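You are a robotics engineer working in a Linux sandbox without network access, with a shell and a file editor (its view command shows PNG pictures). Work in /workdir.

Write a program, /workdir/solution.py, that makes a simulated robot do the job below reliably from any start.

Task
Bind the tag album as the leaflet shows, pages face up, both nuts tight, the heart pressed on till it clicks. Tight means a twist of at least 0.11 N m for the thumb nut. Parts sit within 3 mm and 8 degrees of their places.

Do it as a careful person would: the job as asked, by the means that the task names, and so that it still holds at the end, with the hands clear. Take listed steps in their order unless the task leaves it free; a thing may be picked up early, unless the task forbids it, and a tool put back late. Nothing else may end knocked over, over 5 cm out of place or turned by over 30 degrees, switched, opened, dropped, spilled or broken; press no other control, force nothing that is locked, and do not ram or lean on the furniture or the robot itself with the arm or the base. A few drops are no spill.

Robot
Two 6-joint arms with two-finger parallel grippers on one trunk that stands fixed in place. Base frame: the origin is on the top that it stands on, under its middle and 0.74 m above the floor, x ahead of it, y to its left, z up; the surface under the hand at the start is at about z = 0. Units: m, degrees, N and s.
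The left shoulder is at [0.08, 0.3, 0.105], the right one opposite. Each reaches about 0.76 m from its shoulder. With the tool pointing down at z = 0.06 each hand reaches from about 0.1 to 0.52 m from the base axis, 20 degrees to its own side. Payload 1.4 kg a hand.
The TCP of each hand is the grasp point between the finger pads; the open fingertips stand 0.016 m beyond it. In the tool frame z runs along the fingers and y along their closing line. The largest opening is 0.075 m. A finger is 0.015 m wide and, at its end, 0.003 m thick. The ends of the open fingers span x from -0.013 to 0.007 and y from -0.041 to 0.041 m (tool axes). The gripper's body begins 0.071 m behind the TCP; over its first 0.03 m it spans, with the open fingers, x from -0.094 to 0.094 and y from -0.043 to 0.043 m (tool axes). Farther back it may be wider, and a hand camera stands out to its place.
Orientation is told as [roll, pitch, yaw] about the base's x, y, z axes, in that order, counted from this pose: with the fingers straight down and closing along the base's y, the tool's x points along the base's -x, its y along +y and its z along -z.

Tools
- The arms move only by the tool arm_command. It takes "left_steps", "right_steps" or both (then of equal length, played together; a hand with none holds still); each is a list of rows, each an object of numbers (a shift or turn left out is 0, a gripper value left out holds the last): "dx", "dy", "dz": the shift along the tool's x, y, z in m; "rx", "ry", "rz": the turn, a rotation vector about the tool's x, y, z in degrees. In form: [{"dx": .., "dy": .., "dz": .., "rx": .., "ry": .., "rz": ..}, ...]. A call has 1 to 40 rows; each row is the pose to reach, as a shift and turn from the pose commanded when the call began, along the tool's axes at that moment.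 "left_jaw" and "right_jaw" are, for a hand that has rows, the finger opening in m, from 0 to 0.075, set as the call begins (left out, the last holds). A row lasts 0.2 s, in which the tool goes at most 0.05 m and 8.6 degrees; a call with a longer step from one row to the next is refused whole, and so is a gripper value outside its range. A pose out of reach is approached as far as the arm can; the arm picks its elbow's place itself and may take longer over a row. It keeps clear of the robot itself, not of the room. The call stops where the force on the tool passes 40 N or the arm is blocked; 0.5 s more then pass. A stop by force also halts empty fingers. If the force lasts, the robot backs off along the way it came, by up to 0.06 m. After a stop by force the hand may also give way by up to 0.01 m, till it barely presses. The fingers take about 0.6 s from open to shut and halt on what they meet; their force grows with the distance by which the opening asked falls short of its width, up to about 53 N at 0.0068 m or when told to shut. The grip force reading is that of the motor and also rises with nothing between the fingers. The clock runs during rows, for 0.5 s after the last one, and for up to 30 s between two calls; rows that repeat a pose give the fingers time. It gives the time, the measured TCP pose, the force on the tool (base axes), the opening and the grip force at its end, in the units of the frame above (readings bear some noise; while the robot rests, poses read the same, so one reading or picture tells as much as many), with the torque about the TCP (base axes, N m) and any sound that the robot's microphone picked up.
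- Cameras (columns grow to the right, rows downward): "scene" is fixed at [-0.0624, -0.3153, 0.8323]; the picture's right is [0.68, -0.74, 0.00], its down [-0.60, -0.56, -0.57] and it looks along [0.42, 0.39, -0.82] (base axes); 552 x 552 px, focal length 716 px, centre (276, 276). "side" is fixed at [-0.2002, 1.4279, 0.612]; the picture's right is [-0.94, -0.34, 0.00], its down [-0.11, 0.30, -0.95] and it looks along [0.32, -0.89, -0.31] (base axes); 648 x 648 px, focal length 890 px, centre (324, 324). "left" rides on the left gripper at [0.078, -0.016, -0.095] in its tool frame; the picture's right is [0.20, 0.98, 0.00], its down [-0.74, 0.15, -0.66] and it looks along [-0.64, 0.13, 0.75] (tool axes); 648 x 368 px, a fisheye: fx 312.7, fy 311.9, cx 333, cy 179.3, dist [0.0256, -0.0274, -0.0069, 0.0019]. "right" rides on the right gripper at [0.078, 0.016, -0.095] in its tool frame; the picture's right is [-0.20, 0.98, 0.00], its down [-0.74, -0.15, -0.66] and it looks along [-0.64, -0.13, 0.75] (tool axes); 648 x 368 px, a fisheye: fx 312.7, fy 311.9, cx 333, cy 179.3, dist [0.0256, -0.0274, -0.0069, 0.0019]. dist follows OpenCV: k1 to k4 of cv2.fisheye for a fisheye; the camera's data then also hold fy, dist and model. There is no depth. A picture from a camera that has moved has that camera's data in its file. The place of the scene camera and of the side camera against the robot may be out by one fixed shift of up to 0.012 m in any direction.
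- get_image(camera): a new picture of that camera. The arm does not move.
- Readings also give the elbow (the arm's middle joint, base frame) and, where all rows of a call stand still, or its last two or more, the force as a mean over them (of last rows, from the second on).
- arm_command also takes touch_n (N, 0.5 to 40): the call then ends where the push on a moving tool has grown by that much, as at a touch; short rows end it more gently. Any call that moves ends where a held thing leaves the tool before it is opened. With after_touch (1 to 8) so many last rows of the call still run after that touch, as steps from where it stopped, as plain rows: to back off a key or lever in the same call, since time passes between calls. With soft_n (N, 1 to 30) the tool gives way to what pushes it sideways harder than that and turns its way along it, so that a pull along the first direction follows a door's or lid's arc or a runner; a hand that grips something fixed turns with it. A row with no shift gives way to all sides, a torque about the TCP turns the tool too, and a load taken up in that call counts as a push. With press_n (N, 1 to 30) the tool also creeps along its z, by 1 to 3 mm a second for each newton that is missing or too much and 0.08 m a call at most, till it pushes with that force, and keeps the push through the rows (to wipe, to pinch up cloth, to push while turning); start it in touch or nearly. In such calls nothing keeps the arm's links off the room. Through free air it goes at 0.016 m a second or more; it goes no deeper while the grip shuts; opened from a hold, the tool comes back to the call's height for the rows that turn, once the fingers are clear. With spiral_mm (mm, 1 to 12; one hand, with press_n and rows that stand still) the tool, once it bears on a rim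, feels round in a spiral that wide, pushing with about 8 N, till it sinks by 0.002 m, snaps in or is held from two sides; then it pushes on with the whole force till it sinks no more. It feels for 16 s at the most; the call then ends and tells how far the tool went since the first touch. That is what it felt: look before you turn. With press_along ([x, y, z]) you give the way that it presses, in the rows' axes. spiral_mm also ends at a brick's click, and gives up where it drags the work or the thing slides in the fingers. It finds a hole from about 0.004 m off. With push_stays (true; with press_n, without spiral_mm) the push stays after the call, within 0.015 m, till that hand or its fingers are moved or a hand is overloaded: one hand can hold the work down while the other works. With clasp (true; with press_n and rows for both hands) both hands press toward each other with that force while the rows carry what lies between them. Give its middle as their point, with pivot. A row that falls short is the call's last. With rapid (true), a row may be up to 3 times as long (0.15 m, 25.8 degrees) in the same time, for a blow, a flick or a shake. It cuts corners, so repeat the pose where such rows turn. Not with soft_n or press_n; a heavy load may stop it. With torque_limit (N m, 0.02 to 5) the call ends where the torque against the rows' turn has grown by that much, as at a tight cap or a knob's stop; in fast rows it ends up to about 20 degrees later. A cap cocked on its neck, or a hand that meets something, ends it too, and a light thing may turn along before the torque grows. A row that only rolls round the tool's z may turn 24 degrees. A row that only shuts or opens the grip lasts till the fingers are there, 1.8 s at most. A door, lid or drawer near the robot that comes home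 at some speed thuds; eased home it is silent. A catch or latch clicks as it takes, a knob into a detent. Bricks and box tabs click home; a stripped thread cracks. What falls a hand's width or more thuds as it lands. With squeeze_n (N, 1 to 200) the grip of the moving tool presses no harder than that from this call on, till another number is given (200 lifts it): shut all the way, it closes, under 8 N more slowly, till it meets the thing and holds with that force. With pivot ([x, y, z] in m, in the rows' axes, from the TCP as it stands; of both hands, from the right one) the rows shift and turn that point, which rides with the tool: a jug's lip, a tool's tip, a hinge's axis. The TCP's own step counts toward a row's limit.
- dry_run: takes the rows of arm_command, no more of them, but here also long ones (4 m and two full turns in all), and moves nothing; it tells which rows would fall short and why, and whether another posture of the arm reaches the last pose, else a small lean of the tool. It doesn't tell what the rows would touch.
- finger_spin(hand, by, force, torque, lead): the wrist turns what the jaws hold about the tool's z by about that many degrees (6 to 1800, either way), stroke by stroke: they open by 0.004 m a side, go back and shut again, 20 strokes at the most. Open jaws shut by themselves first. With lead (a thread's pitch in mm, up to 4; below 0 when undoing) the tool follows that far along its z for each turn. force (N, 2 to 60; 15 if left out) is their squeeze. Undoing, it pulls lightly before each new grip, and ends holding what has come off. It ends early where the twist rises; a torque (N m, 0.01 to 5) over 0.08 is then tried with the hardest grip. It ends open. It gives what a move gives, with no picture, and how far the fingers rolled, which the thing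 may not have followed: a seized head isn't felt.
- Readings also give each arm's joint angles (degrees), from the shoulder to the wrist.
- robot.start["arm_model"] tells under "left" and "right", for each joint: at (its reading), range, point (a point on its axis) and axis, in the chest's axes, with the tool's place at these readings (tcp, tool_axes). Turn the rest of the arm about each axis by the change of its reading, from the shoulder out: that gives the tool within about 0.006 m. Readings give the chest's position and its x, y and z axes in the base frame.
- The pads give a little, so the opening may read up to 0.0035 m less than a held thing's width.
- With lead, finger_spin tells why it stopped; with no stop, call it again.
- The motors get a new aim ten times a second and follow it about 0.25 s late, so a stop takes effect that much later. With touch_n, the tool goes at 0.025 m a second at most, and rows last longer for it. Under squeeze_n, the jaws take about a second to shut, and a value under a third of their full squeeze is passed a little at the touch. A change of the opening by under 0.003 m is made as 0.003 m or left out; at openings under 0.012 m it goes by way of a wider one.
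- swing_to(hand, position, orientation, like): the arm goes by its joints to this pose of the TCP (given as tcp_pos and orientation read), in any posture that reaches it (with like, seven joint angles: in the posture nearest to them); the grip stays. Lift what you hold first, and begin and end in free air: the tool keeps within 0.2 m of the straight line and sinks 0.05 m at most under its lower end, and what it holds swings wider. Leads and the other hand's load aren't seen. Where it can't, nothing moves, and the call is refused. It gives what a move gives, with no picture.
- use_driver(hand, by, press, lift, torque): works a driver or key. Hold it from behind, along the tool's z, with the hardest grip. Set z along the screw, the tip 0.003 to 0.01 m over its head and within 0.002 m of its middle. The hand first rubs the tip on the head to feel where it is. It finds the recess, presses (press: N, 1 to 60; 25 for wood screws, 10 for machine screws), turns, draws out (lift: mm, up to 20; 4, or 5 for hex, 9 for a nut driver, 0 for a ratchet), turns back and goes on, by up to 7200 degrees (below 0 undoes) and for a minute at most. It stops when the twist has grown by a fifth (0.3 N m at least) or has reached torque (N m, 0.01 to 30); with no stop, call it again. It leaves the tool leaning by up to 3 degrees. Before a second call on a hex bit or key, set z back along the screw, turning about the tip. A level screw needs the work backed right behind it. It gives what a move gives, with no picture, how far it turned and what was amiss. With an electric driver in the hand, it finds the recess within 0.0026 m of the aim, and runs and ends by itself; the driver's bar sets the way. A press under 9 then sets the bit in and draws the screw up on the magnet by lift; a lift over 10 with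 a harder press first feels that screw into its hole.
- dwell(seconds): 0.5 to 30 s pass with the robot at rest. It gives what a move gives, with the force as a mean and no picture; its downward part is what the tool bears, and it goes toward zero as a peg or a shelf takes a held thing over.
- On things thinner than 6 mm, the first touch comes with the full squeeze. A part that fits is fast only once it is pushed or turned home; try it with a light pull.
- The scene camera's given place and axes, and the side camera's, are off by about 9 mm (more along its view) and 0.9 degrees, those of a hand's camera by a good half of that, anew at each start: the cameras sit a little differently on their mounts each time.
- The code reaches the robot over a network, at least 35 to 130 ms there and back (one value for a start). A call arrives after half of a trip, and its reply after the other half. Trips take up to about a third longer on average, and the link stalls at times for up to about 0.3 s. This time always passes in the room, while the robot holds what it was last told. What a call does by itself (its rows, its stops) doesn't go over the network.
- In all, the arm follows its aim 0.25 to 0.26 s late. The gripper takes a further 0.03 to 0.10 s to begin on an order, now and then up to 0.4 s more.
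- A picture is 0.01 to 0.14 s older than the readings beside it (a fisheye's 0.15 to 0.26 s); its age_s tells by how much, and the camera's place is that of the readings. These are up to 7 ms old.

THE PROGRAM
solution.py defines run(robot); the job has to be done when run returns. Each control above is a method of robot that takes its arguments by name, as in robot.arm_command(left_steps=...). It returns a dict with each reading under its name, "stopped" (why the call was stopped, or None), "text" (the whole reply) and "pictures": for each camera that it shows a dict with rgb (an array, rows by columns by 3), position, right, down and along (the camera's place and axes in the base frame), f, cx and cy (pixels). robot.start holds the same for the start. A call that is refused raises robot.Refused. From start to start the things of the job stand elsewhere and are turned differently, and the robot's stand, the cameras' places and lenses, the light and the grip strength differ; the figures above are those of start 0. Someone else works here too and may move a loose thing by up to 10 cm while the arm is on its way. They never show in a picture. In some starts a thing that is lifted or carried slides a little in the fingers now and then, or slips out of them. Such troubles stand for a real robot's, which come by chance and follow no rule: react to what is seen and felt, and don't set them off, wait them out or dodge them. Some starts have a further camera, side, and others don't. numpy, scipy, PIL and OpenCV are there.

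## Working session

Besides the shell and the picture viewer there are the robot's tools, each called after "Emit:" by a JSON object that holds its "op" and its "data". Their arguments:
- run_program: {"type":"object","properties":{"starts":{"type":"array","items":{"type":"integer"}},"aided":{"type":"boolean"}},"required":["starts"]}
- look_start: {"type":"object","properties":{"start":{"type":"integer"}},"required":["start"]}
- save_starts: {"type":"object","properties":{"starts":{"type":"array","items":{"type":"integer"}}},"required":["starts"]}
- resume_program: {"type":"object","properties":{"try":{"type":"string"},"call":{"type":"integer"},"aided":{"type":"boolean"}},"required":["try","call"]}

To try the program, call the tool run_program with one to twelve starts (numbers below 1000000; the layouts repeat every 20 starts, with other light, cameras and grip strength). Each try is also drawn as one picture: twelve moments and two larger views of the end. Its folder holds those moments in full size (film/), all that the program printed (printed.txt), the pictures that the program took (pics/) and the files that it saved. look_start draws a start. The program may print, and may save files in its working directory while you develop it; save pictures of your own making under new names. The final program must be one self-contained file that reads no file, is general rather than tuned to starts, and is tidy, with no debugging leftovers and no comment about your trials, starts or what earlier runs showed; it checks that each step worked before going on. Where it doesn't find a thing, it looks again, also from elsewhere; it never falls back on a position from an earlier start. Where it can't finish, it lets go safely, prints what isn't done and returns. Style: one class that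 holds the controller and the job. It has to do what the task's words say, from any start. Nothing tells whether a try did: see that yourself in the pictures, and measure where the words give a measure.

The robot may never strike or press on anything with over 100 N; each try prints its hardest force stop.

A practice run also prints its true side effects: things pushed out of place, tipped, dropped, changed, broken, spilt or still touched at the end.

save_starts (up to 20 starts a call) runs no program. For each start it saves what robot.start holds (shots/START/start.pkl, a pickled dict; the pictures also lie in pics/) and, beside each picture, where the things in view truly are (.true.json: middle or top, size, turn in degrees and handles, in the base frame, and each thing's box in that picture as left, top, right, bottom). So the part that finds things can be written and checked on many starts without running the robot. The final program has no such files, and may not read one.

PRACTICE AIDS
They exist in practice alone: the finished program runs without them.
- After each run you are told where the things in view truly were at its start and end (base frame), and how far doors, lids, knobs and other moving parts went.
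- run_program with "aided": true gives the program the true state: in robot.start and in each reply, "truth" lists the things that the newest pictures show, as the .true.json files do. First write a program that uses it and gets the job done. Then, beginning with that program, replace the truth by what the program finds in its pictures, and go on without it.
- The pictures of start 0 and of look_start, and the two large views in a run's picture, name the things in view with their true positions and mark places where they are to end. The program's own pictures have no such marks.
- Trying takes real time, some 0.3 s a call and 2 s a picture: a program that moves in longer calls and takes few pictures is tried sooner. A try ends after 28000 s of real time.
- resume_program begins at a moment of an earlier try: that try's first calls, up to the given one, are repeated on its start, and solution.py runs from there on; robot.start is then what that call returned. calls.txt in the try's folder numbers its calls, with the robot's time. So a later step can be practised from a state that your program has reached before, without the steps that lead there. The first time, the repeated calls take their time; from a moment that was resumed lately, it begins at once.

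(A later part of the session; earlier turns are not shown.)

```bash
cd /workdir; cat src/c_vision.py
```

```text
# -------------------------------------------------------------------- vision

HIDDEN = 1  # face number of what the robot covers in a picture
CAMERA_SIGMA = sigma(12, 12, 3, 3)
GAMMA = 2.

# Three ridges of a finger at eight depths: x, and y outward from the pad.
FINGER_DEPTHS = np.array([16, 14, 6, -4, -12, -30, -48, -58.])
FINGER_RIDGES = np.array([
    [[5.5, 5.8, 5.5, 5.3, 5.7, 5.5, 5.2, 4.3], [2.1, 2.8, 4.5, 6.3, 7.6, 15.4, 23.2, 25.7]],
    [[4.6, 3.8, 3.9, 4.1, 4.9, 6.7, 8, 9], [0, 0, 0, .2, .9, 2, 3.6, 4]],
    [[-1.4, -6.9, -14.1, -23.3, -31, -45.4, -52.4, -56], [0, 0, 0, .4, 1, 1.7, 1, 0]]])


def fingers(opening):
    """Points in the tool's frame, indexed by finger, ridge and depth."""
    return np.array([[np.c_[x, side * (opening / 2 + y), FINGER_DEPTHS] for x, y in FINGER_RIDGES]
                     for side in (-1, 1)])


def make_view(picture):
    """A picture with its colours balanced, its lens, and its camera's pose as read (base frame)."""
    image = picture['rgb'].astype(np.float32)
    soft = cv2.GaussianBlur(image, (0, 0), 2)
    light = soft.mean(2)
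    colourful = np.ptp(soft, axis=2) / (light + 1)
    bright = light >= np.median(light)
    neutral = bright & (colourful <= np.median(colourful[bright]))
    image *= (GREY / np.maximum(np.median(soft[neutral], 0), 1)).astype(np.float32)

    soft = cv2.GaussianBlur(image, (0, 0), 1.2)
    dark = ((soft.max(2) < 85) & (np.ptp(soft, axis=2) < np.minimum(28, 6 + .4 * soft.max(2)))).astype(np.uint8)
    dark = cv2.morphologyEx(dark, cv2.MORPH_CLOSE, np.ones((5, 5)))
    dark = cv2.morphologyEx(dark, cv2.MORPH_OPEN, np.ones((3, 3)))
    _, labels, stats, _ = cv2.connectedComponentsWithStats(dark)
    dark = (stats[labels, cv2.CC_STAT_AREA] > 1500) & (labels > 0)

    pose = np.eye(4)
    pose[:3, :3] = Rotation.from_matrix(np.c_[picture['right'], picture['down'], picture['along']]).as_matrix()
    pose[:3, 3] = np.array(picture['position']) * 1000
    return Record(image=cv2.GaussianBlur(image, (0, 0), .7), size=light.shape, dark=dark, pose=pose,
                  focal=np.array([picture['f'], picture.get('fy', picture['f'])]),
                  centre=np.array([picture['cx'], picture['cy']]), fisheye=picture.get('dist'))


def overhead(x, y, length, width, step):
    """A view from far above on a patch of the board, with step mm to a pixel."""
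    size = (int(width / step) | 1, int(length / step) | 1)
    return Record(size=size, hidden=np.zeros(size, bool), focal=np.full(2, 1e6 / step), fisheye=None,
                  centre=np.array(size[::-1]) // 2, pose=frame(x, y, 1e6, roll=180))


def bulge(view, angle):
    square = np.minimum(angle, 1.3) ** 2
    return 1 + square * np.polyval(view.fisheye[::-1], square)


def project(view, points):
    """Pixels of points given in the camera's frame."""
    if view.fisheye is None:
        scale = 1 / np.maximum(points[:, 2], 10)
    else:
        radius = np.hypot(points[:, 0], points[:, 1]) + 1e-9
        angle = np.arctan2(radius, points[:, 2])
        scale = angle * bulge(view, angle) / radius
    return view.centre + view.focal * points[:, :2] * scale[:, None]


def ground(view, pixels, height):
    """Where the rays of these pixels meet a level plane."""
    flat = (pixels - view.centre) / view.focal
    depth = np.ones(len(flat))
    if view.fisheye is not None:
        angle = radius = norm(flat, axis=1) + 1e-9
        for _ in range(8):
            angle = radius / bulge(view, angle)
        depth = radius / np.tan(angle)
    rays = np.c_[flat, depth] @ view.pose[:3, :3].T
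    return view.pose[:3, 3] + rays * ((height - view.pose[2, 3]) / rays[:, 2:])


def fill(canvas, pixels, value):
    corners = np.round(np.clip(pixels, -4000, 4000) * 16).astype(np.int32)
    cv2.fillPoly(canvas, [corners], int(value), cv2.LINE_8, 4)


def draw(view, things, traced=(), shift=np.eye(4)):
    """Draws the things, lowest first, as a map of numbered faces.

    The traced things are drawn shifted, and their edges are listed as rows:
    the place before the shift, the direction, the face and a weight.
    """
    faces = np.zeros(view.size, np.int32)
    colours, owners, heights, shiny, edges = [DESK, DARK], [None, None], [-11, 0], [False, False], [np.zeros((0, 8))]
    blocks = [(thing, block) for thing in things for block in thing.shape]
    for thing, block in sorted(blocks, key=lambda b: b[0].pose[2, 3] + b[1].high):
        trace = any(thing is other for other in traced)
        seen = inv(view.pose) @ (shift @ thing.pose if trace else thing.pose)

        def paint(pixels, colour):
            fill(faces, pixels, len(colours))
            colours.append(colour)
            owners.append(thing)
            shiny.append(block.shiny)
            heights.append(apply(thing.pose, lift(block.outline, block.high))[:, 2].max())
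            return len(colours) - 1

        def note(start, end, face, weight):
            if trace:
                edges.append(np.c_[apply(thing.pose, (start + end) / 2), (end - start) @ thing.pose[:3, :3].T,
                                   np.full(len(start), face), np.ones(len(start)) * weight])

        top, foot = lift(block.outline, block.high), lift(block.outline, block.low)
        top_pixels, foot_pixels = project(view, apply(seen, top)), project(view, apply(seen, foot))
        after = np.roll(np.arange(len(top)), -1)
        facing = np.cross(inv(seen)[:3, 3] - top, top[after] - top)[:, 2] > 0
        for first in np.flatnonzero(facing & ~np.roll(facing, 1)):
            run = (first + np.arange(np.argmin(np.roll(facing, -first)) + 1)) % len(top)
            side = paint(np.vstack([top_pixels[run], foot_pixels[run[::-1]]]), block.colour * block.shade)
            note(foot[run[:-1]], foot[run[1:]], side, .3 * block.weight)
            note(foot[run[[0]]], top[run[[0]]], side, block.weight)
            note(foot[run[[-1]]], top[run[[-1]]], side, block.weight)
        note(top, top[after], paint(top_pixels, block.colour), block.weight * np.where(facing, .6, 1))
        for outline, colour in block.marks:
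            mark = lift(outline, block.high)
            note(mark, np.roll(mark, -1, 0), paint(project(view, apply(seen, mark)), colour), 1)
    faces[view.hidden] = HIDDEN
    return Record(faces=faces, colours=np.array(colours, float), owners=owners,
                  heights=np.array(heights), shiny=np.array(shiny), edges=np.vstack(edges))


def pick(table, pixels, outside):
    column, row = np.round(pixels).astype(int).T
    inside = (column >= 2) & (column < table.shape[1] - 2) & (row >= 2) & (row < table.shape[0] - 2)
    return np.where(inside, table[row * inside, column * inside], outside)


def normals(view, points, directions):
    """Unit normals, in the picture, of short edges in the camera's frame, and the edges' lengths."""
    span = project(view, points + directions / 2) - project(view, points - directions / 2)
    length = norm(span, axis=1) + 1e-9
    return span[:, ::-1] * [1, -1] / length[:, None], length


def seek_edges(image, pixels, normal, change, reach):
    """Seeks each expected change of colour along its normal. Gives the pixels and their certainty.

    Where gloss or shadow upsets the brightness, the change of tint alone may tell the edge.
    """
    steps = np.arange(-reach - 1, reach + 1.01, .5)
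    profile = 0
    for aside in (-1.2, 0, 1.2):
        start = pixels + aside * normal[:, ::-1] * [-1, 1]
        where = (start[:, None] + steps[:, None] * normal[:, None]).astype(np.float32)
        profile += cv2.remap(image, where, None, cv2.INTER_CUBIC, borderMode=cv2.BORDER_REPLICATE) / 3
    if reach <= 3:  # blur spreads light, not grey values: bright things would seem too large
        level = profile.mean(1, keepdims=True) + 10
        profile = level * (np.maximum(profile + 10, 0) / level) ** GAMMA / GAMMA
    steps, each, found = steps[2:-2], np.arange(len(pixels)), []
    tint = change - change.mean(1, keepdims=True)
    for sought, noise, trust in ((change, 4, 1), (.4 * tint, 1.2, .85 * (norm(tint, axis=1) > 50))):
        size = norm(sought, axis=1) + 1e-9
        slope = np.einsum('nsc,nc->ns', profile[:, 2:] - profile[:, :-2], sought / size[:, None])
        middle = slope[:, 1:-1]
        peaks = (middle >= slope[:, 2:]) & (middle > slope[:, :-2])
        score = peaks * np.minimum(middle, .3 * size[:, None]) * np.exp(-.75 * (steps / reach) ** 2)
        best = score.argmax(1)
        before, peak, after = (slope[each, best + k] for k in range(3))
        offset = steps[best] + np.clip(.25 * (before - after) / np.minimum(before - 2 * peak + after, -1e-6), -1, 1)
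        clear = np.clip((peak / noise - 1) / 5, 0, 1) * np.clip(peak / (.15 * size), 0, 1)
        found.append((offset, trust * (score.max(1) > 0) * clear))
    offset, certainty = np.where(found[0][1] >= found[1][1], *found)
    return pixels + offset[:, None] * normal, certainty


def solve(view, seen, points, pixels, normal, weight, spread, scale, step, rounds=4):
    """The step of the points' frame, seen from the camera, that brings them onto their edges."""
    for _ in range(rounds):
        moved = apply(twist(step), points)
        before = apply(seen, moved)
        shown = project(view, before)
        miss = ((shown - pixels) * normal).sum(1)
        pull = np.stack([((project(view, before + .01 * axis) - shown) * normal).sum(1) * 100
                         for axis in seen[:3, :3].T], 1)
        slope = np.c_[pull, np.cross(moved - step[:3], pull)]
        trust = weight ** 2 / (1 + (miss / scale) ** 2) / scale ** 2
        change = -np.linalg.solve(slope.T @ (slope * trust[:, None]) + np.diag(spread ** -2),
                                  slope.T @ (trust * miss) + step / spread ** 2)
        step = untwist(nudge(twist(step), change))
    return step, miss


def fit(view, things, traced, pivot, spread, reaches):
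    """Shifts the traced things, as one, onto their edges in the picture.

    Gives the shift and, for each of them, how much of its edges agrees and how much is visible.
    """
    step = np.zeros(6)
    for reach in reaches:
        shift = pivot @ twist(step) @ inv(pivot)
        drawing = draw(view, things, traced, shift)
        points, directions, face, weight = np.split(drawing.edges, [3, 6, 7], 1)
        seen = inv(view.pose) @ shift
        pixels = project(view, apply(seen, points))
        normal, length = normals(view, apply(seen, points), directions @ seen[:3, :3].T)
        far_a, a, b, far_b = (pick(drawing.faces, pixels + k * normal, HIDDEN) for k in (-2.8, -1.6, 1.6, 2.8))
        change = drawing.colours[b] - drawing.colours[a]
        weight = weight[:, 0] * np.sqrt(np.minimum(length / 4, 1)) * np.where((a == far_a) & (b == far_b), 1, .4)
        use = ((a == face[:, 0]) != (b == face[:, 0])) & (norm(change, axis=1) > 25) & (weight > 0)
        use &= (np.c_[far_a, a, b, far_b] != HIDDEN).all(1)
        if use.sum() < 6:
            return np.eye(4), np.zeros(len(traced)), np.zeros(len(traced))
        found, certainty = seek_edges(view.image, pixels[use], normal[use], change[use], reach)
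        step, miss = solve(view, inv(view.pose) @ pivot, apply(inv(pivot), points[use]), found, normal[use],
                           weight[use] * certainty, spread, reach / 4, step)
    owned = np.array([[drawing.owners[int(number)] is thing for number in face[use, 0]] for thing in traced])
    agree = weight[use] * certainty * (abs(miss) < 1)
    mirrored = drawing.shiny[a[use]] & drawing.shiny[b[use]]  # a reflection may wipe out edges within bright metal
    return pivot @ twist(step) @ inv(pivot), owned @ agree, owned @ np.where(mirrored, agree, weight[use])


def hue_miss(view, things, thing):
    """How far the picture's colours, brightness aside, are from those of a thing in its place."""
    drawing = draw(view, things)
    mine = np.array([owner is thing for owner in drawing.owners])[drawing.faces]
    seen, meant = (colours / (colours.sum(1, keepdims=True) + 20)
                   for colours in (view.image[mine], drawing.colours[drawing.faces[mine]]))
    return np.median(norm(seen - meant, axis=1)) if mine.any() else 1.


def contrasts(image, blur):
    """Brightness and two colour differences, for matching patches."""
    red, green, blue = cv2.split(cv2.GaussianBlur(image.astype(np.float32), (0, 0), blur))
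    return np.dstack([(red + green + blue) / 3, red - green, red - blue])


def fit_patches(view, things, reach=40, half=15):
    """A rough shift of all things onto the picture, from matching patches of their drawing."""
    drawing = draw(view, things)
    expected = contrasts(drawing.colours[drawing.faces], 1.3)
    image = np.pad(contrasts(view.image, 1), ((reach, reach), (reach, reach), (0, 0)), mode='edge')
    free = cv2.erode((~view.hidden).astype(np.uint8), np.ones((2 * half + 5,) * 2), borderValue=0)
    corners = free * sum(cv2.cornerMinEigenVal(layer, 2 * half - 7) for layer in cv2.split(expected))
    pairs = []
    while len(pairs) < 50 and corners.max() > 5:
        _, _, _, (x, y) = cv2.minMaxLoc(corners)
        cv2.circle(corners, (x, y), 18, 0, -1)
        scores = cv2.matchTemplate(image[y - half:y + half + 2 * reach + 1, x - half:x + half + 2 * reach + 1],
                                   expected[y - half:y + half + 1, x - half:x + half + 1], cv2.TM_CCOEFF_NORMED)
        _, score, _, (u, v) = cv2.minMaxLoc(scores)
        if score > .55:
            pairs.append((x, y, x + u - reach, y + v - reach))
    if len(pairs) < 4:
        return np.eye(4)
    drawn, found = np.split(np.array(pairs, float), 2, 1)
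    points = apply(inv(view.pose), ground(view, drawn, SEAT + 2))

    def match(chosen, weight, scale, step):
        twice = np.repeat(chosen, 2)
        return solve(view, np.eye(4), points[twice], found[twice], np.tile(np.eye(2), (len(chosen), 1)),
                     np.full(len(twice), weight), CAMERA_SIGMA, scale, step)[0]

    def support(step):
        return (1 / (16 + norm(project(view, apply(twist(step), points)) - found, axis=1) ** 2)).sum()

    random = np.random.default_rng(0)
    guesses = [match(random.choice(len(points), 3, replace=False), 30., 60, np.zeros(6)) for _ in range(30)]
    return view.pose @ twist(match(np.arange(len(points)), 1., 2.5, max(guesses, key=support))) @ inv(view.pose)


def spot(view, shape, rest, headings, others, area, count=5):
    """The likeliest poses of a shape that lies, like rest, anywhere in an overhead area."""
    height = rest[2, 3] + shape[-1].high - 2
    grid = np.indices(area.size)[::-1].reshape(2, -1).T
    pixels = project(view, apply(inv(view.pose), ground(area, grid, height)))
    covered = cv2.dilate((draw(view, others).faces > 0).astype(np.uint8), np.ones((3, 3)))
    free = pick(covered, pixels, 1).reshape(area.size) == 0
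    if not free.any():
        return []
    image = cv2.remap(view.image, pixels.astype(np.float32).reshape(*area.size, 2), None, cv2.INTER_LINEAR)
    image[~free] = np.median(image[free], 0)
    image = contrasts(image, 1)
    image += np.random.default_rng(0).normal(0, 6, image.shape).astype(np.float32)  # blank places match nothing
    best, turned = np.full(area.size, -1, np.float32), np.zeros(area.size)
    for yaw in headings:
        pose = frame(yaw=yaw) @ rest
        extent = 2 * np.max([abs(apply(pose, lift(b.outline, b.high))).max(0) for b in shape], 0) + 14
        drawing = draw(overhead(0, 0, *extent[:2], 1e6 / area.focal[0]), [Record(shape=shape, pose=pose)])
        drawing.colours[0] = GREY
        pattern = contrasts(drawing.colours[drawing.faces], 1)
        margin = [(side // 2, side // 2) for side in pattern.shape]
        score = cv2.matchTemplate(np.pad(image, margin[:2] + [(0, 0)], mode='edge'), pattern, cv2.TM_CCOEFF_NORMED)
        turned[score > best] = yaw
        best = np.maximum(best, score)
    poses = []
    while len(poses) < count and best.max() > .3:
        _, _, _, (u, v) = cv2.minMaxLoc(best)
        cv2.circle(best, (u, v), 6, -1, -1)
        poses.append(frame(*ground(area, np.array([[u, v]]), 0)[0, :2], 0, turned[v, u]) @ rest)
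    return poses


def draw_fingers(view, ridges):
    """A map of what the fingers cover, from their ridges in the camera's frame."""
    shadow = np.zeros(view.size, np.uint8)
    for finger, k in product(ridges, range(len(FINGER_DEPTHS) - 1)):
        hull = cv2.convexHull(project(view, finger[:, k:k + 2].reshape(-1, 3)).astype(np.float32))
        fill(shadow, hull[:, 0], 1)
    return shadow


def hide_hand(view, mount, opening):
    """Marks as hidden the fingers, and whatever is dark below their roots or at the rim of the lens."""
    ridges = apply(inv(mount), fingers(opening))
    row, column = np.indices(view.size)
    body = row > project(view, ridges[:, 0, -2])[:, 1].min()
    rim = np.hypot(column - view.centre[0], row - view.centre[1]) > view.focal[0]
    view.hidden = cv2.dilate(draw_fingers(view, ridges) | (view.dark & (body | rim)), np.ones((7, 7))) > 0


def fit_fingers(view, mount, opening):
    """The camera's true pose on the tool, from the fingers' outline, and the share that agrees."""
    ridges = apply(inv(mount), fingers(opening))
    shares = np.linspace(.1, .9, 5)[:, None, None, None, None]
    along = np.diff(ridges, axis=2)
    tips = np.roll(ridges[:, :, :1], 1, 1) - ridges[:, :, :1]
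    points = np.vstack([(ridges[:, :, :-1] + shares * along).reshape(-1, 3),
                        (ridges[:, :, :1] + shares[1::2] * tips).reshape(-1, 3)])
    directions = np.vstack([along.reshape(-1, 3)] * 5 + [tips.reshape(-1, 3)] * 2) / 5
    outline = cv2.GaussianBlur(np.where(view.dark, 40, 170).astype(np.float32), (0, 0), 1.5)
    step, share = np.zeros(6), 0.
    for reach in (28, 20, 12, 6, 4, 2.5, 2):
        seen = twist(step)
        shadow = draw_fingers(view, apply(seen, ridges))
        pixels = project(view, apply(seen, points))
        normal, length = normals(view, apply(seen, points), directions @ seen[:3, :3].T)
        a, b = (pick(shadow, pixels + k * normal, 0) for k in (-1.3, 1.3))
        normal[b > a] *= -1
        use = (a != b) & (pixels[:, 1] < .8 * view.size[0])
        image = np.dstack([outline] * 3) if reach > 6 else view.image
        found, certainty = seek_edges(image, pixels[use], normal[use], np.full((use.sum(), 3), 130.), reach)
        step, miss = solve(view, np.eye(4), points[use], found, normal[use],
                           certainty * np.sqrt(np.minimum(length[use] / 16, .25)),
                           sigma(3, 7, .35, .35), reach / 4, step)
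        share = np.mean(certainty * (abs(miss) < 1))
    return mount @ inv(twist(step)), share
```

```bash
cd /workdir; cat src/d_arm.py; sed -n 1,400p src/e_job.py
```

```text
# ---------------------------------------------------------------- kinematics

JOINTS = [0, 1, 3, 4, 5, 6]  # the third of the seven readings is no joint

# How far the truth may lie from the readings: by offsets of the joints, of the
# tool and of the shoulder, and by the sag of four joints for each N m.
ERROR_SIGMA = np.r_[np.radians([2] * 6), sigma(4, 4, 1.2, 1.2), sigma(12, 8, 1.2, 2), [.01] * 4]


def make_chain(model, chest):
    axes = np.array(model['axis'])[JOINTS] @ chest[:3, :3].T
    tool = np.eye(4)
    tool[:3, :3] = Rotation.from_matrix(np.transpose(model['tool_axes'])).as_matrix()
    tool[:3, 3] = np.array(model['tcp']) * 1000
    return Record(axes=axes / norm(axes, axis=1)[:, None], tool=chest @ tool,
                  points=apply(chest, np.array(model['point'])[JOINTS] * 1000),
                  at=np.radians(model['at'])[JOINTS], limits=np.radians(model['range'])[JOINTS])


def forward(chain, joints):
    """The tool's pose in the base frame, how each joint moves it, and where the joints are."""
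    pose, axes, points = np.eye(4), [], []
    for axis, point, angle in zip(chain.axes, chain.points, joints - chain.at):
        axes.append(pose[:3, :3] @ axis)
        points.append(apply(pose, point))
        turn = twist(np.r_[0, 0, 0, axis * angle])
        turn[:3, 3] = point - turn[:3, :3] @ point
        pose = pose @ turn
    pose = pose @ chain.tool
    return pose, np.c_[np.cross(axes, pose[:3, 3] - points), axes].T, np.array(points)


def inverse(chain, pose):
    """The elbow-up joint angles for a pose in the base frame, or None. Limits are not checked."""
    joints = chain.at.copy()
    outward = pose[:3, 3] - chain.points[0]
    joints[0] = np.arctan2(outward[1], outward[0]) * chain.axes[0, 2]
    joints[5] += heading(pose @ inv(forward(chain, joints)[0])) * np.pi / 180 * np.sign(chain.axes[5, 2])
    for _ in range(25):
        reached, jacobian, _ = forward(chain, joints)
        miss = gap(reached, pose)
        if norm(miss[:3]) < .05 and norm(miss[3:]) < 1e-3:
            return (joints + np.pi) % (2 * np.pi) - np.pi
        change = np.linalg.lstsq(jacobian, miss, rcond=None)[0]
        joints += change / max(1, abs(change).max() / .4)
    return None


def leeway(chain, joints):
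    """Degrees to the nearest limit of a joint. A nearly straight elbow counts as a limit."""
    if joints is None:
        return -180
    room = np.degrees(np.minimum(joints - chain.limits[:, 0], chain.limits[:, 1] - joints))
    return min(room.min(), np.degrees(joints[2]) - 15)


def error_terms(chain, joints):
    """How each source of error listed in ERROR_SIGMA nudges the true tool from where it is read."""
    pose, jacobian, points = forward(chain, joints)
    masses = [((points[1] + points[2]) / 2, 1.2, 1), ((points[2] + points[3]) / 2, 1., 2),
              (points[4], .4, 3), (apply(pose, [0, 0, -120]), .9, 5)]
    loads = [sum(np.cross(place - points[k], [0, 0, -.00981 * mass]) @ jacobian[3:, k]
                 for place, mass, link in masses if link >= k) for k in range(1, 5)]
    shoulder = np.eye(6)
    shoulder[:3, 3:] = np.cross(np.eye(3), pose[:3, 3] - points[0]).T
    return np.c_[jacobian, np.kron(np.eye(2), pose[:3, :3]), shoulder, jacobian[:, 1:5] * loads]


# ------------------------------------------------------------------- the job

TIP = 17.  # how far the fingertips stand beyond the TCP
TRAVEL_HEIGHT = 100.  # of the TCP in the base frame: fingers and load pass over the posts
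OPEN_BY = 16.  # how much wider than a part the fingers open to take it
SQUEEZE = 15  # N
PRESS = 30  # N, at the most, on the heart
SHAKE = (.9, -.8, .7, -.6, .5, -.42, .34, -.26, .18, -.1, 0, 0, 0)  # degrees; lets the joints' friction go
DIPS = [(0, 0), (-.4, 0), (-.3, 1), (-.3, -1), (.6, 0), (-1.1, 0), (0, 1.8), (0, -1.8),  # offsets on the posts
        (-.9, .9), (-.9, -.9), (.5, .9), (.5, -.9), (0, 0)]
TRIES = 8  # for each step
FAR = (20, 14, 10, 6, 3, 2, 2)  # reaches of a fit, in pixels, for a part that may be well off
GUIDED = sigma(.5, 5, 6, .5)  # how a part may lie that the posts or the slot hold in place
THREADED = sigma(.15, 5, .5, .01)  # and a nut on its post
TIGHT = .16  # N m beyond what a free nut reads; 0.11 is asked for
JOINT_LAG = np.radians([.2, .35, .3, .3, .15, .1])  # by which friction holds moving joints back


def hand_points(opening):
    """Points on the fingers and on the front of the gripper and its camera, in the tool's frame."""
    ridges = fingers(opening) + [0, 0, TIP - FINGER_DEPTHS[0]]
    shares = np.linspace(0, 1, 5)[:, None, None, None, None]
    rings = ridges + shares * (np.roll(ridges, 1, 1) - ridges)
    skin = rings[..., :-1, :] + shares[..., None] * np.diff(rings, axis=3)
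    body = list(product(np.linspace(-96, 110, 12), np.linspace(-46, 46, 5), [-70]))
    return np.vstack([skin.reshape(-1, 3), body])


def grips(headings, shifts, leans, depths, middle=0.):
    """Poses of the tool on a part, plainest first, with the fingertips at a depth over its foot."""
    poses = []
    for depth, lean, shift, yaw in sorted(product(depths, leans, shifts, headings),
                                          key=lambda g: 20 * g[0] + abs(g[1]) + abs(g[2]) / 2):
        turned = frame(0, 0, 0, yaw, lean) @ DOWN
        tips = apply(turned, hand_points(0))
        pad = apply(turned, [0, 0, TIP - 3])
        poses.append(frame(middle - pad[0], shift - pad[1], depth - tips[:, 2].min()) @ turned)
    return poses


def paced(poses, stride):
    """Rows through these poses, eased in and out, at most a stride apart."""
    steps = [gap(a, b) for a, b in zip(poses, poses[1:])]
    marks = np.cumsum([0] + [max(norm(s[:3]) / stride, np.degrees(norm(s[3:])) / 7.5, 1e-3) for s in steps])
    count = int(np.ceil(marks[-1] * np.pi / 2))
    places = np.interp(marks[-1] * (1 - np.cos(np.arange(1, count) * np.pi / count)) / 2, marks, range(len(poses)))
    return [nudge(poses[int(place)], steps[int(place)] * (place % 1)) for place in places] + poses[-1:]


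def shaken(pose, size):
    """Rows that rock the tool about its TCP, less and less."""
    axis = pose[:3, :3] @ [1, 1, 0] + [0, 0, 1.5]
    return [nudge(pose, np.r_[0, 0, 0, axis * np.radians(angle * size)]) for angle in SHAKE]


def misfit(part, goal):
    """How far the part's holes or its peg lie beside those of the goal, and how far above them."""
    miss = apply(part.pose, part.marks) - apply(goal, part.marks)
    return norm(miss[:, :2], axis=1).max(), miss[abs(miss[:, 2]).argmax(), 2]


def hangs(part):
    """How high the higher of a flat part's holes is."""
    return apply(part.pose, part.marks)[:, 2].max()


def footprint(part, margin):
    """A grid over the part's ground plan and a margin around it."""
    half = np.max([abs(block.outline).max(0) for block in part.shape], 0) + margin
    return lift(np.array(list(product(*(np.linspace(-side, side, int(side / 2) + 2) for side in half)))), 0)


def dropped(part, plan, height):
    """The pose in which a part comes to rest over a place of the ground plan, given the height of things."""
    patch = footprint(part, -3)
    x, y, z = linprog([0, 0, 1], -patch - [0, 0, 1], -height(apply(plan, patch)), bounds=(None, None)).x
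    return plan @ frame(z=z, pitch=-np.degrees(np.arctan(x)), roll=np.degrees(np.arctan(y))) @ part.rest


class Setback(Exception):
    """A step has not worked."""


class AlbumBinder:
    """Holds the robot, what is known of the kit, and the steps of the job."""

    def __init__(self, robot):
        self.robot = robot
        chest = frame(*np.array(robot.start['chest position']) * 1000)
        chest[:3, :3] = np.transpose(robot.start['chest axes'])
        self.arms = [Record(name=name, side=side, chain=make_chain(robot.start['arm_model'][name], chest),
                            mount=None, held=None, grip=None, source=None, engaged=None, parked=False,
                            sightings=[], errors=np.zeros(len(ERROR_SIGMA)))
                     for name, side in (('left', 1), ('right', -1))]
        self.take_readings(robot.start)
        for arm in self.arms:
            arm.aim = arm.read
        self.origin = None  # the board's pose in the base frame
        self.clicked = False

        self.board = Record(shape=board_shape(), pose=np.eye(4))
        self.nest = Record(shape=nest_shape(), pose=NEST)
        self.fixed = [self.board, self.nest, Record(shape=fittings_shape(), pose=np.eye(4))]
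        self.back = Record(shape=sheet_shape(KRAFT, 3.5, tag_marks(PAGES['green'][1]), False), pose=NEST)
        self.posts = Record(shape=posts_shape(), pose=NEST)

        # For each kind of part: how it rests, how far its pose may be out, its grips, and places to lay it by.
        leans, turn = (0, -12, 12, -24, 24), range(-180, 180, 10)
        places = [frame(x, y) for x, y in product((45, 15, 75), (-85, 85, -115, 115))]
        strip = dict(name='spine strip', shape=strip_shape(), width=16, marks=POSTS * [0, 1, 0], rest=np.eye(4),
                     headings=range(-90, 90, 5), slide=sigma(1.5, 1.5, 3, 2), blur=0, spread=sigma(4, 2, 2, 5),
                     grips=grips((90, -90), (0, 14, -14), leans, [.7]),
                     stands=[seat @ frame(yaw=yaw) for seat, yaw in product(STRIP_SEATS, (0, 180))])
        sheet = dict(width=56, marks=POSTS, rest=np.eye(4), headings=turn, slide=sigma(1.5, 1.5, 3, 2), blur=0, spread=sigma(4, 2, 2, 5),
                     grips=grips((90, -90), (0, 20, -20, 38, -38), leans, (-2, .7)),
                     stands=[seat @ frame(yaw=yaw) for yaw, seat in product((0, 90, -90, 180), SHEET_SEATS)])
        nut = dict(name='thumb nut', shape=nut_shape(), width=20, marks=np.zeros((1, 3)), rest=np.eye(4),
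                   headings=[0], slide=sigma(.4, 1.5, 1, .01), blur=.8, spread=sigma(4, .4, 1, .01), grips=grips(range(-180, 180, 30), [0], (0, -12, -24), [3]),
                   stands=[place @ frame(yaw=yaw) for place, yaw in product(places, (0, 90, -90))])
        self.strips = [Record(pose=seat, **strip) for seat in STRIP_SEATS]
        self.sheets = [Record(name=name + ' page', shape=sheet_shape(colour, 3.5, tag_marks(tags)), pose=seat, **sheet)
                       for (name, (colour, tags)), seat in zip(PAGES.items(), SHEET_SEATS)]
        self.cover = Record(name='front cover', pose=SHEET_SEATS[-1], **sheet,
                            shape=sheet_shape(KRAFT, COVER_LABEL, [(put(box(5.7, 9.2), *SLOT), DARK)]))
        self.sheets.append(self.cover)
        self.nuts = [Record(pose=None, **nut) for _ in POSTS]
        self.heart = Record(name='heart', shape=heart_shape(), pose=None, width=28, rest=HEART_REST, headings=turn,
                            marks=np.array([[0, 3.5, -PEG], [0, -3.5, -PEG]]), slide=sigma(.6, 1.2, 3, 2), blur=1, spread=sigma(4, .5, 2, 12),
                            grips=grips((0, 180), [0], range(-39, 40, 13), [2], 5),
                            stands=[place @ frame(yaw=yaw) @ HEART_REST
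                                    for place, yaw in product(places, (0, 45, -45, 90, -90))])
        parts = [*self.strips, *self.sheets, *self.nuts, self.heart]
        for part in parts:
            part.likely, part.missed = [], []  # poses that it may have fallen into, and those where it was not
        self.things = [*self.fixed, self.back, self.posts, *parts]

    # ---- where the hands are

    def take_readings(self, reply):
        for arm in self.arms:
            roll, pitch, yaw = reply[arm.name + '_orientation']
            arm.read = frame(*np.array(reply[arm.name + '_tcp_pos']) * 1000, yaw, pitch, roll) @ DOWN
            arm.joints = np.radians(reply[arm.name + '_joint angles'])[JOINTS]
            arm.opening = reply[arm.name + '_gripper_width'] * 1000

    def learn(self, arm, tool):
        """Learns from a sighting of the tool how the arm's readings err."""
        terms, error = error_terms(arm.chain, arm.joints), gap(arm.read, self.origin @ tool)
        arm.sightings.append(Record(joints=arm.joints, terms=terms, error=error))
        noise = sigma(.7, .5, .15, .2)
        slopes = np.vstack([seen.terms / noise[:, None] for seen in arm.sightings])
        errors = np.concatenate([seen.error / noise for seen in arm.sightings])
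        arm.errors = np.linalg.solve(slopes.T @ slopes + np.diag(ERROR_SIGMA ** -2), slopes.T @ errors)

    def reading_error(self, arm, joints):
        """The learnt error, and near the last sighting also what that left unexplained."""
        error = error_terms(arm.chain, joints) @ arm.errors
        for last in arm.sightings[-1:]:
            nearness = np.exp(-norm(np.degrees(joints - last.joints) / 40) ** 2)
            error += nearness * (last.error - last.terms @ arm.errors)
        return error

    def tool(self, arm):
        """Where the tool truly is."""
        return inv(self.origin) @ nudge(arm.read, self.reading_error(arm, arm.joints))

    def as_read(self, arm, tool):
        """What the readings will be with the tool truly at this pose, or None if it is out of reach."""
        true = self.origin @ tool
        read = nudge(true, -self.reading_error(arm, arm.joints))
        for _ in range(2):
            joints = inverse(arm.chain, read)
            if joints is None:
                return None
            read = nudge(true, -self.reading_error(arm, joints))
        return read

    # ---- moving

    @staticmethod
    def rows(arm, poses):
        """The poses as steps from the aim. Turns go on past half a circle."""
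        steps = [np.zeros(6)]
        for pose in poses:
            step = untwist(inv(arm.aim) @ pose) * np.repeat([.001, 180 / np.pi], 3)
            if norm(step[3:] - steps[-1][3:]) > 180:
                step[3:] *= 1 - 360 / norm(step[3:])
            steps.append(step)
        return {arm.name + '_steps': [dict(zip(('dx', 'dy', 'dz', 'rx', 'ry', 'rz'), s.tolist())) for s in steps[1:]]}

    def command(self, arm, poses, opening=None, **options):
        """Runs through poses given as readings. Gives the last reply."""
        if opening is not None:
            options[arm.name + '_jaw'] = min(opening, 75) / 1000
        arm.parked = False
        for first in range(0, len(poses), 40):
            some = poses[first:first + 40]
            reply = self.robot.arm_command(**self.rows(arm, some), **options)
            self.take_readings(reply)
            self.clicked |= any(sound in (reply.get('heard') or '') for sound in ('snap', 'click'))
            if reply['stopped']:
                arm.aim = arm.read
                break
            arm.aim = some[-1]
        return reply

    def over(self, arm, read):
        """A pose at travel height over this one, leaning outward as far as reach demands."""
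        pose = raised(read, max(0, TRAVEL_HEIGHT - read[2, 3]))
        outward = (read[:3, 3] - arm.chain.points[0]) * [1, 1, 0]
        axis = np.cross(outward, [0, 0, 1]) / norm(outward)
        for lean in range(0, 40, 4):
            leaning = nudge(pose, np.r_[0, 0, 0, axis * np.radians(lean)])
            if leeway(arm.chain, inverse(arm.chain, leaning)) > 2:
                return leaning
        raise Setback('a place is out of reach')

    def route(self, arm, read):
        """Poses up from where the hand is, across by the joints, and down to a pose."""
        start, end = (inverse(arm.chain, self.over(arm, pose)) for pose in (arm.aim, read))
        across = [forward(arm.chain, joints)[0] for joints in np.linspace(start, end, 10)]
        return [arm.aim, *(raised(pose, max(0, TRAVEL_HEIGHT - pose[2, 3])) for pose in across), read]

    def settle(self, arm, poses, shake, opening=None, free=True):
        """Runs through the poses and rocks to rest. In free air, the next move makes up for what it ends short."""
        reply = self.command(arm, poses + shaken(poses[-1], shake), opening)
        if reply['stopped']:
            raise Setback(f"the {arm.name} arm was stopped: {reply['stopped']}")
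        short = gap(arm.aim, arm.read)
        arm.aim = nudge(arm.aim, free * short * (1 if norm(short[:3]) > 2.5 else .5))

    def travel(self, arm, read, opening=None):
        """Takes the tool over the kit to a pose given as a reading."""
        if read is None:
            raise Setback('a place is out of reach')
        self.settle(arm, paced(self.route(arm, read), 36), .8, opening)

    def approach(self, arm, tool, stride):
        read = self.as_read(arm, tool)
        if read is None:
            raise Setback('a place is out of reach')
        return paced([arm.aim, read], stride)

    def move(self, arm, tool, shake=1., stride=8):
        """Takes the tool straight to a true pose near by."""
        self.settle(arm, self.approach(arm, tool, stride), shake)

    def guide(self, arm, goal, stride=2):
        """Takes the held part straight to a pose where it may touch something, and looks."""
        self.settle(arm, self.approach(arm, goal @ arm.grip, stride), .6, free=False)
        self.look(arm)

    def push(self, arm, force):
        """Presses straight down, ever harder, till it clicks or up to this force, and lets up."""
        start = arm.aim
        for depth in np.arange(3, 6 + 2 * force, 3):
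            reply = self.command(arm, shaken(raised(start, -depth), .4))
            if self.clicked or reply['stopped'] or reply[arm.name + '_force'][2] > force:
                break
        self.command(arm, paced([arm.aim, start], 6))

    def park(self, arm):
        if not arm.parked:
            self.travel(arm, frame(270, 390 * arm.side, 165, 15 * arm.side, -12) @ DOWN)
            arm.parked = True

    def clear_for(self, arm):
        for other in self.arms:
            if other is not arm:
                self.park(other)

    # ---- seeing

    def known(self, *without):
        return [t for t in self.things if t.pose is not None and not any(t is other for other in without)]

    def picture(self, arm):
        """A view from the arm's camera. The first clear one also tells how the camera sits on the tool."""
        view = make_view(self.robot.get_image(camera=arm.name)['pictures'][arm.name])
        if arm.mount is None:
            mount, share = fit_fingers(view, inv(arm.read) @ view.pose, arm.opening)
            if share < .6:
                raise Setback(f'the {arm.name} camera does not show the fingers clearly')
            arm.mount = mount
        hide_hand(view, arm.mount, arm.opening)
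        return view

    def locate(self, arm, view, near, unsure=None):
        """Corrects the view's pose by the things at rest, of which one may have been moved. Tells if it worked."""
        def settle_on(pose):
            view.pose = pose
            if arm.held:
                arm.held.pose = pose @ inv(arm.mount) @ inv(arm.grip)

        resting, expected, fixed = self.known(arm.held, unsure), view.pose, len(self.fixed)
        for rough in (False, True) if near else (True,):
            settle_on(expected)
            if rough:
                settle_on(inv(fit_patches(view, resting)) @ expected)
            spread = CAMERA_SIGMA if rough else sigma(3, 3, .6, .6)
            shift, agree, visible = fit(view, self.known(), resting, view.pose, spread, (7, 4, 2.5, 2))
            trusted = np.arange(len(resting)) != fixed + np.argmax(visible[fixed:] - 1.8 * agree[fixed:])
            if (agree[trusted].sum() > max(17, .55 * visible[trusted].sum())
                    and agree[:fixed].sum() > .4 * visible[:fixed].sum() - 4):
                settle_on(inv(shift) @ view.pose)
                return True
        settle_on(expected)
        return False

    def look(self, arm, unsure=None):
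        """A picture that tells where the tool is, and how a held part sits in it."""
        view = self.picture(arm)
        view.pose = self.tool(arm) @ arm.mount
        if arm.held and arm.opening < arm.held.width - 6:
            raise Setback(f'the {arm.held.name} is not in the fingers')
        if not self.locate(arm, view, len(arm.sightings) > 1, unsure):
            raise Setback(f'the {arm.name} camera cannot make out the kit')
        self.learn(arm, view.pose @ inv(arm.mount))
        if arm.held:
            self.check_grip(arm, view)
        return view

    def check_grip(self, arm, view):
        """Sees whether the held part has slid. A small part's distance from the camera tells little."""
        part, expected = arm.held, arm.held.pose
        if not self.follow(view, part):
            raise Setback(f'the {part.name} has shifted in the fingers')
        slid, ray = gap(expected, part.pose), expected[:3, 3] - view.pose[:3, 3]
        if norm(np.cross(slid[:3], ray)) / norm(ray) + 12 * norm(slid[3:]) < part.blur:
            part.pose = expected
        arm.grip = inv(part.pose) @ view.pose @ inv(arm.mount)

    def refit(self, view, part, spread, reaches=(10, 6, 3, 2, 2)):
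        """Corrects a part's pose by the picture. Gives the share of its edges that agree, if it is there."""
        shift, (agree,), (visible,) = fit(view, self.known(), [part], part.pose, spread, reaches)
        if agree < .55 * visible or visible < 8:
            return 0
        part.pose = shift @ part.pose
        return agree / visible

    def follow(self, view, part):
        """Like refit, for a part that may have slid or tipped."""
        return self.refit(view, part, part.slide, (5, 3, 2, 2)) or self.refit(view, part, 3.3 * part.slide, FAR)

    def see(self, view, part):
        """Like refit, for a loose part. One that rests on the board or on a seat is taken to lie just so."""
        share = self.refit(view, part, part.spread)
        if not share or hue_miss(view, self.known(), part) > (.25 if part is self.heart else .15):
            return 0
        ground_plan = part.pose @ inv(part.rest)
        for level in (0, SEAT):
            if tilt(ground_plan) < 3 and abs(ground_plan[2, 3] - level) < 1.6:
                part.pose = frame(*ground_plan[:2, 3], level, heading(ground_plan)) @ part.rest
                self.refit(view, part, sigma(2, .02, .02, 2), (4, 2))
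        return share

    def find_board(self):
        album = self.nest.shape + self.back.shape
        for (x, y, yaw), arm in product(((300, 250, -70), (260, 130, -40), (360, 330, -50)), self.arms):
            self.travel(arm, frame(x, y * arm.side, 150, yaw * arm.side, -6) @ DOWN, 75)
            try:
                view = self.picture(arm)
            except Setback:
                continue
            camera = view.pose = arm.read @ arm.mount
            for pose in spot(view, album, frame(z=11), range(-40, 41, 8), [], overhead(350, 0, 600, 900, 2.5)):
                view.pose = NEST @ inv(pose) @ camera
                if self.locate(arm, view, False):
                    yaw = heading(camera @ inv(view.pose))
                    x, y, _ = camera[:3, 3] - apply(frame(yaw=yaw), view.pose[:3, 3])
                    self.origin = frame(x, y, 11, yaw)
                    self.learn(arm, view.pose @ inv(arm.mount))
                    return
            self.park(arm)
        raise Setback('the kit board is nowhere to be seen')

    def lookout(self, arm, x, y):
        """Takes the arm to where its camera has this place of the board well in view."""
        place = apply(self.origin, [x, y, 0])
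        toward = place - arm.chain.points[0]
        yaw = np.degrees(np.arctan2(toward[1], toward[0]))
        radius = np.clip(norm(toward[:2]) - 30, 190, 370)
        stand = arm.chain.points[0] + apply(frame(yaw=yaw), [radius, 0, 0])
        self.clear_for(arm)
        self.travel(arm, self.over(arm, frame(max(stand[0], 200), stand[1], 135, yaw) @ DOWN), 75)
        return self.look(arm)

    @staticmethod
    def choose(part, poses, judge):
        """Gives the part that pose, as corrected by the judge, which is judged best, or none. Tells the verdict."""
        verdicts = [(0, None)]
        for part.pose in poses:
            verdicts.append((judge(), part.pose))
        verdict, part.pose = max(verdicts, key=lambda one: one[0])
        return verdict

    def search(self, view, part, anywhere=True):
        """Seeks a part in this picture, on the board and on top of other things. Tells whether it was found."""
        def judge():
```

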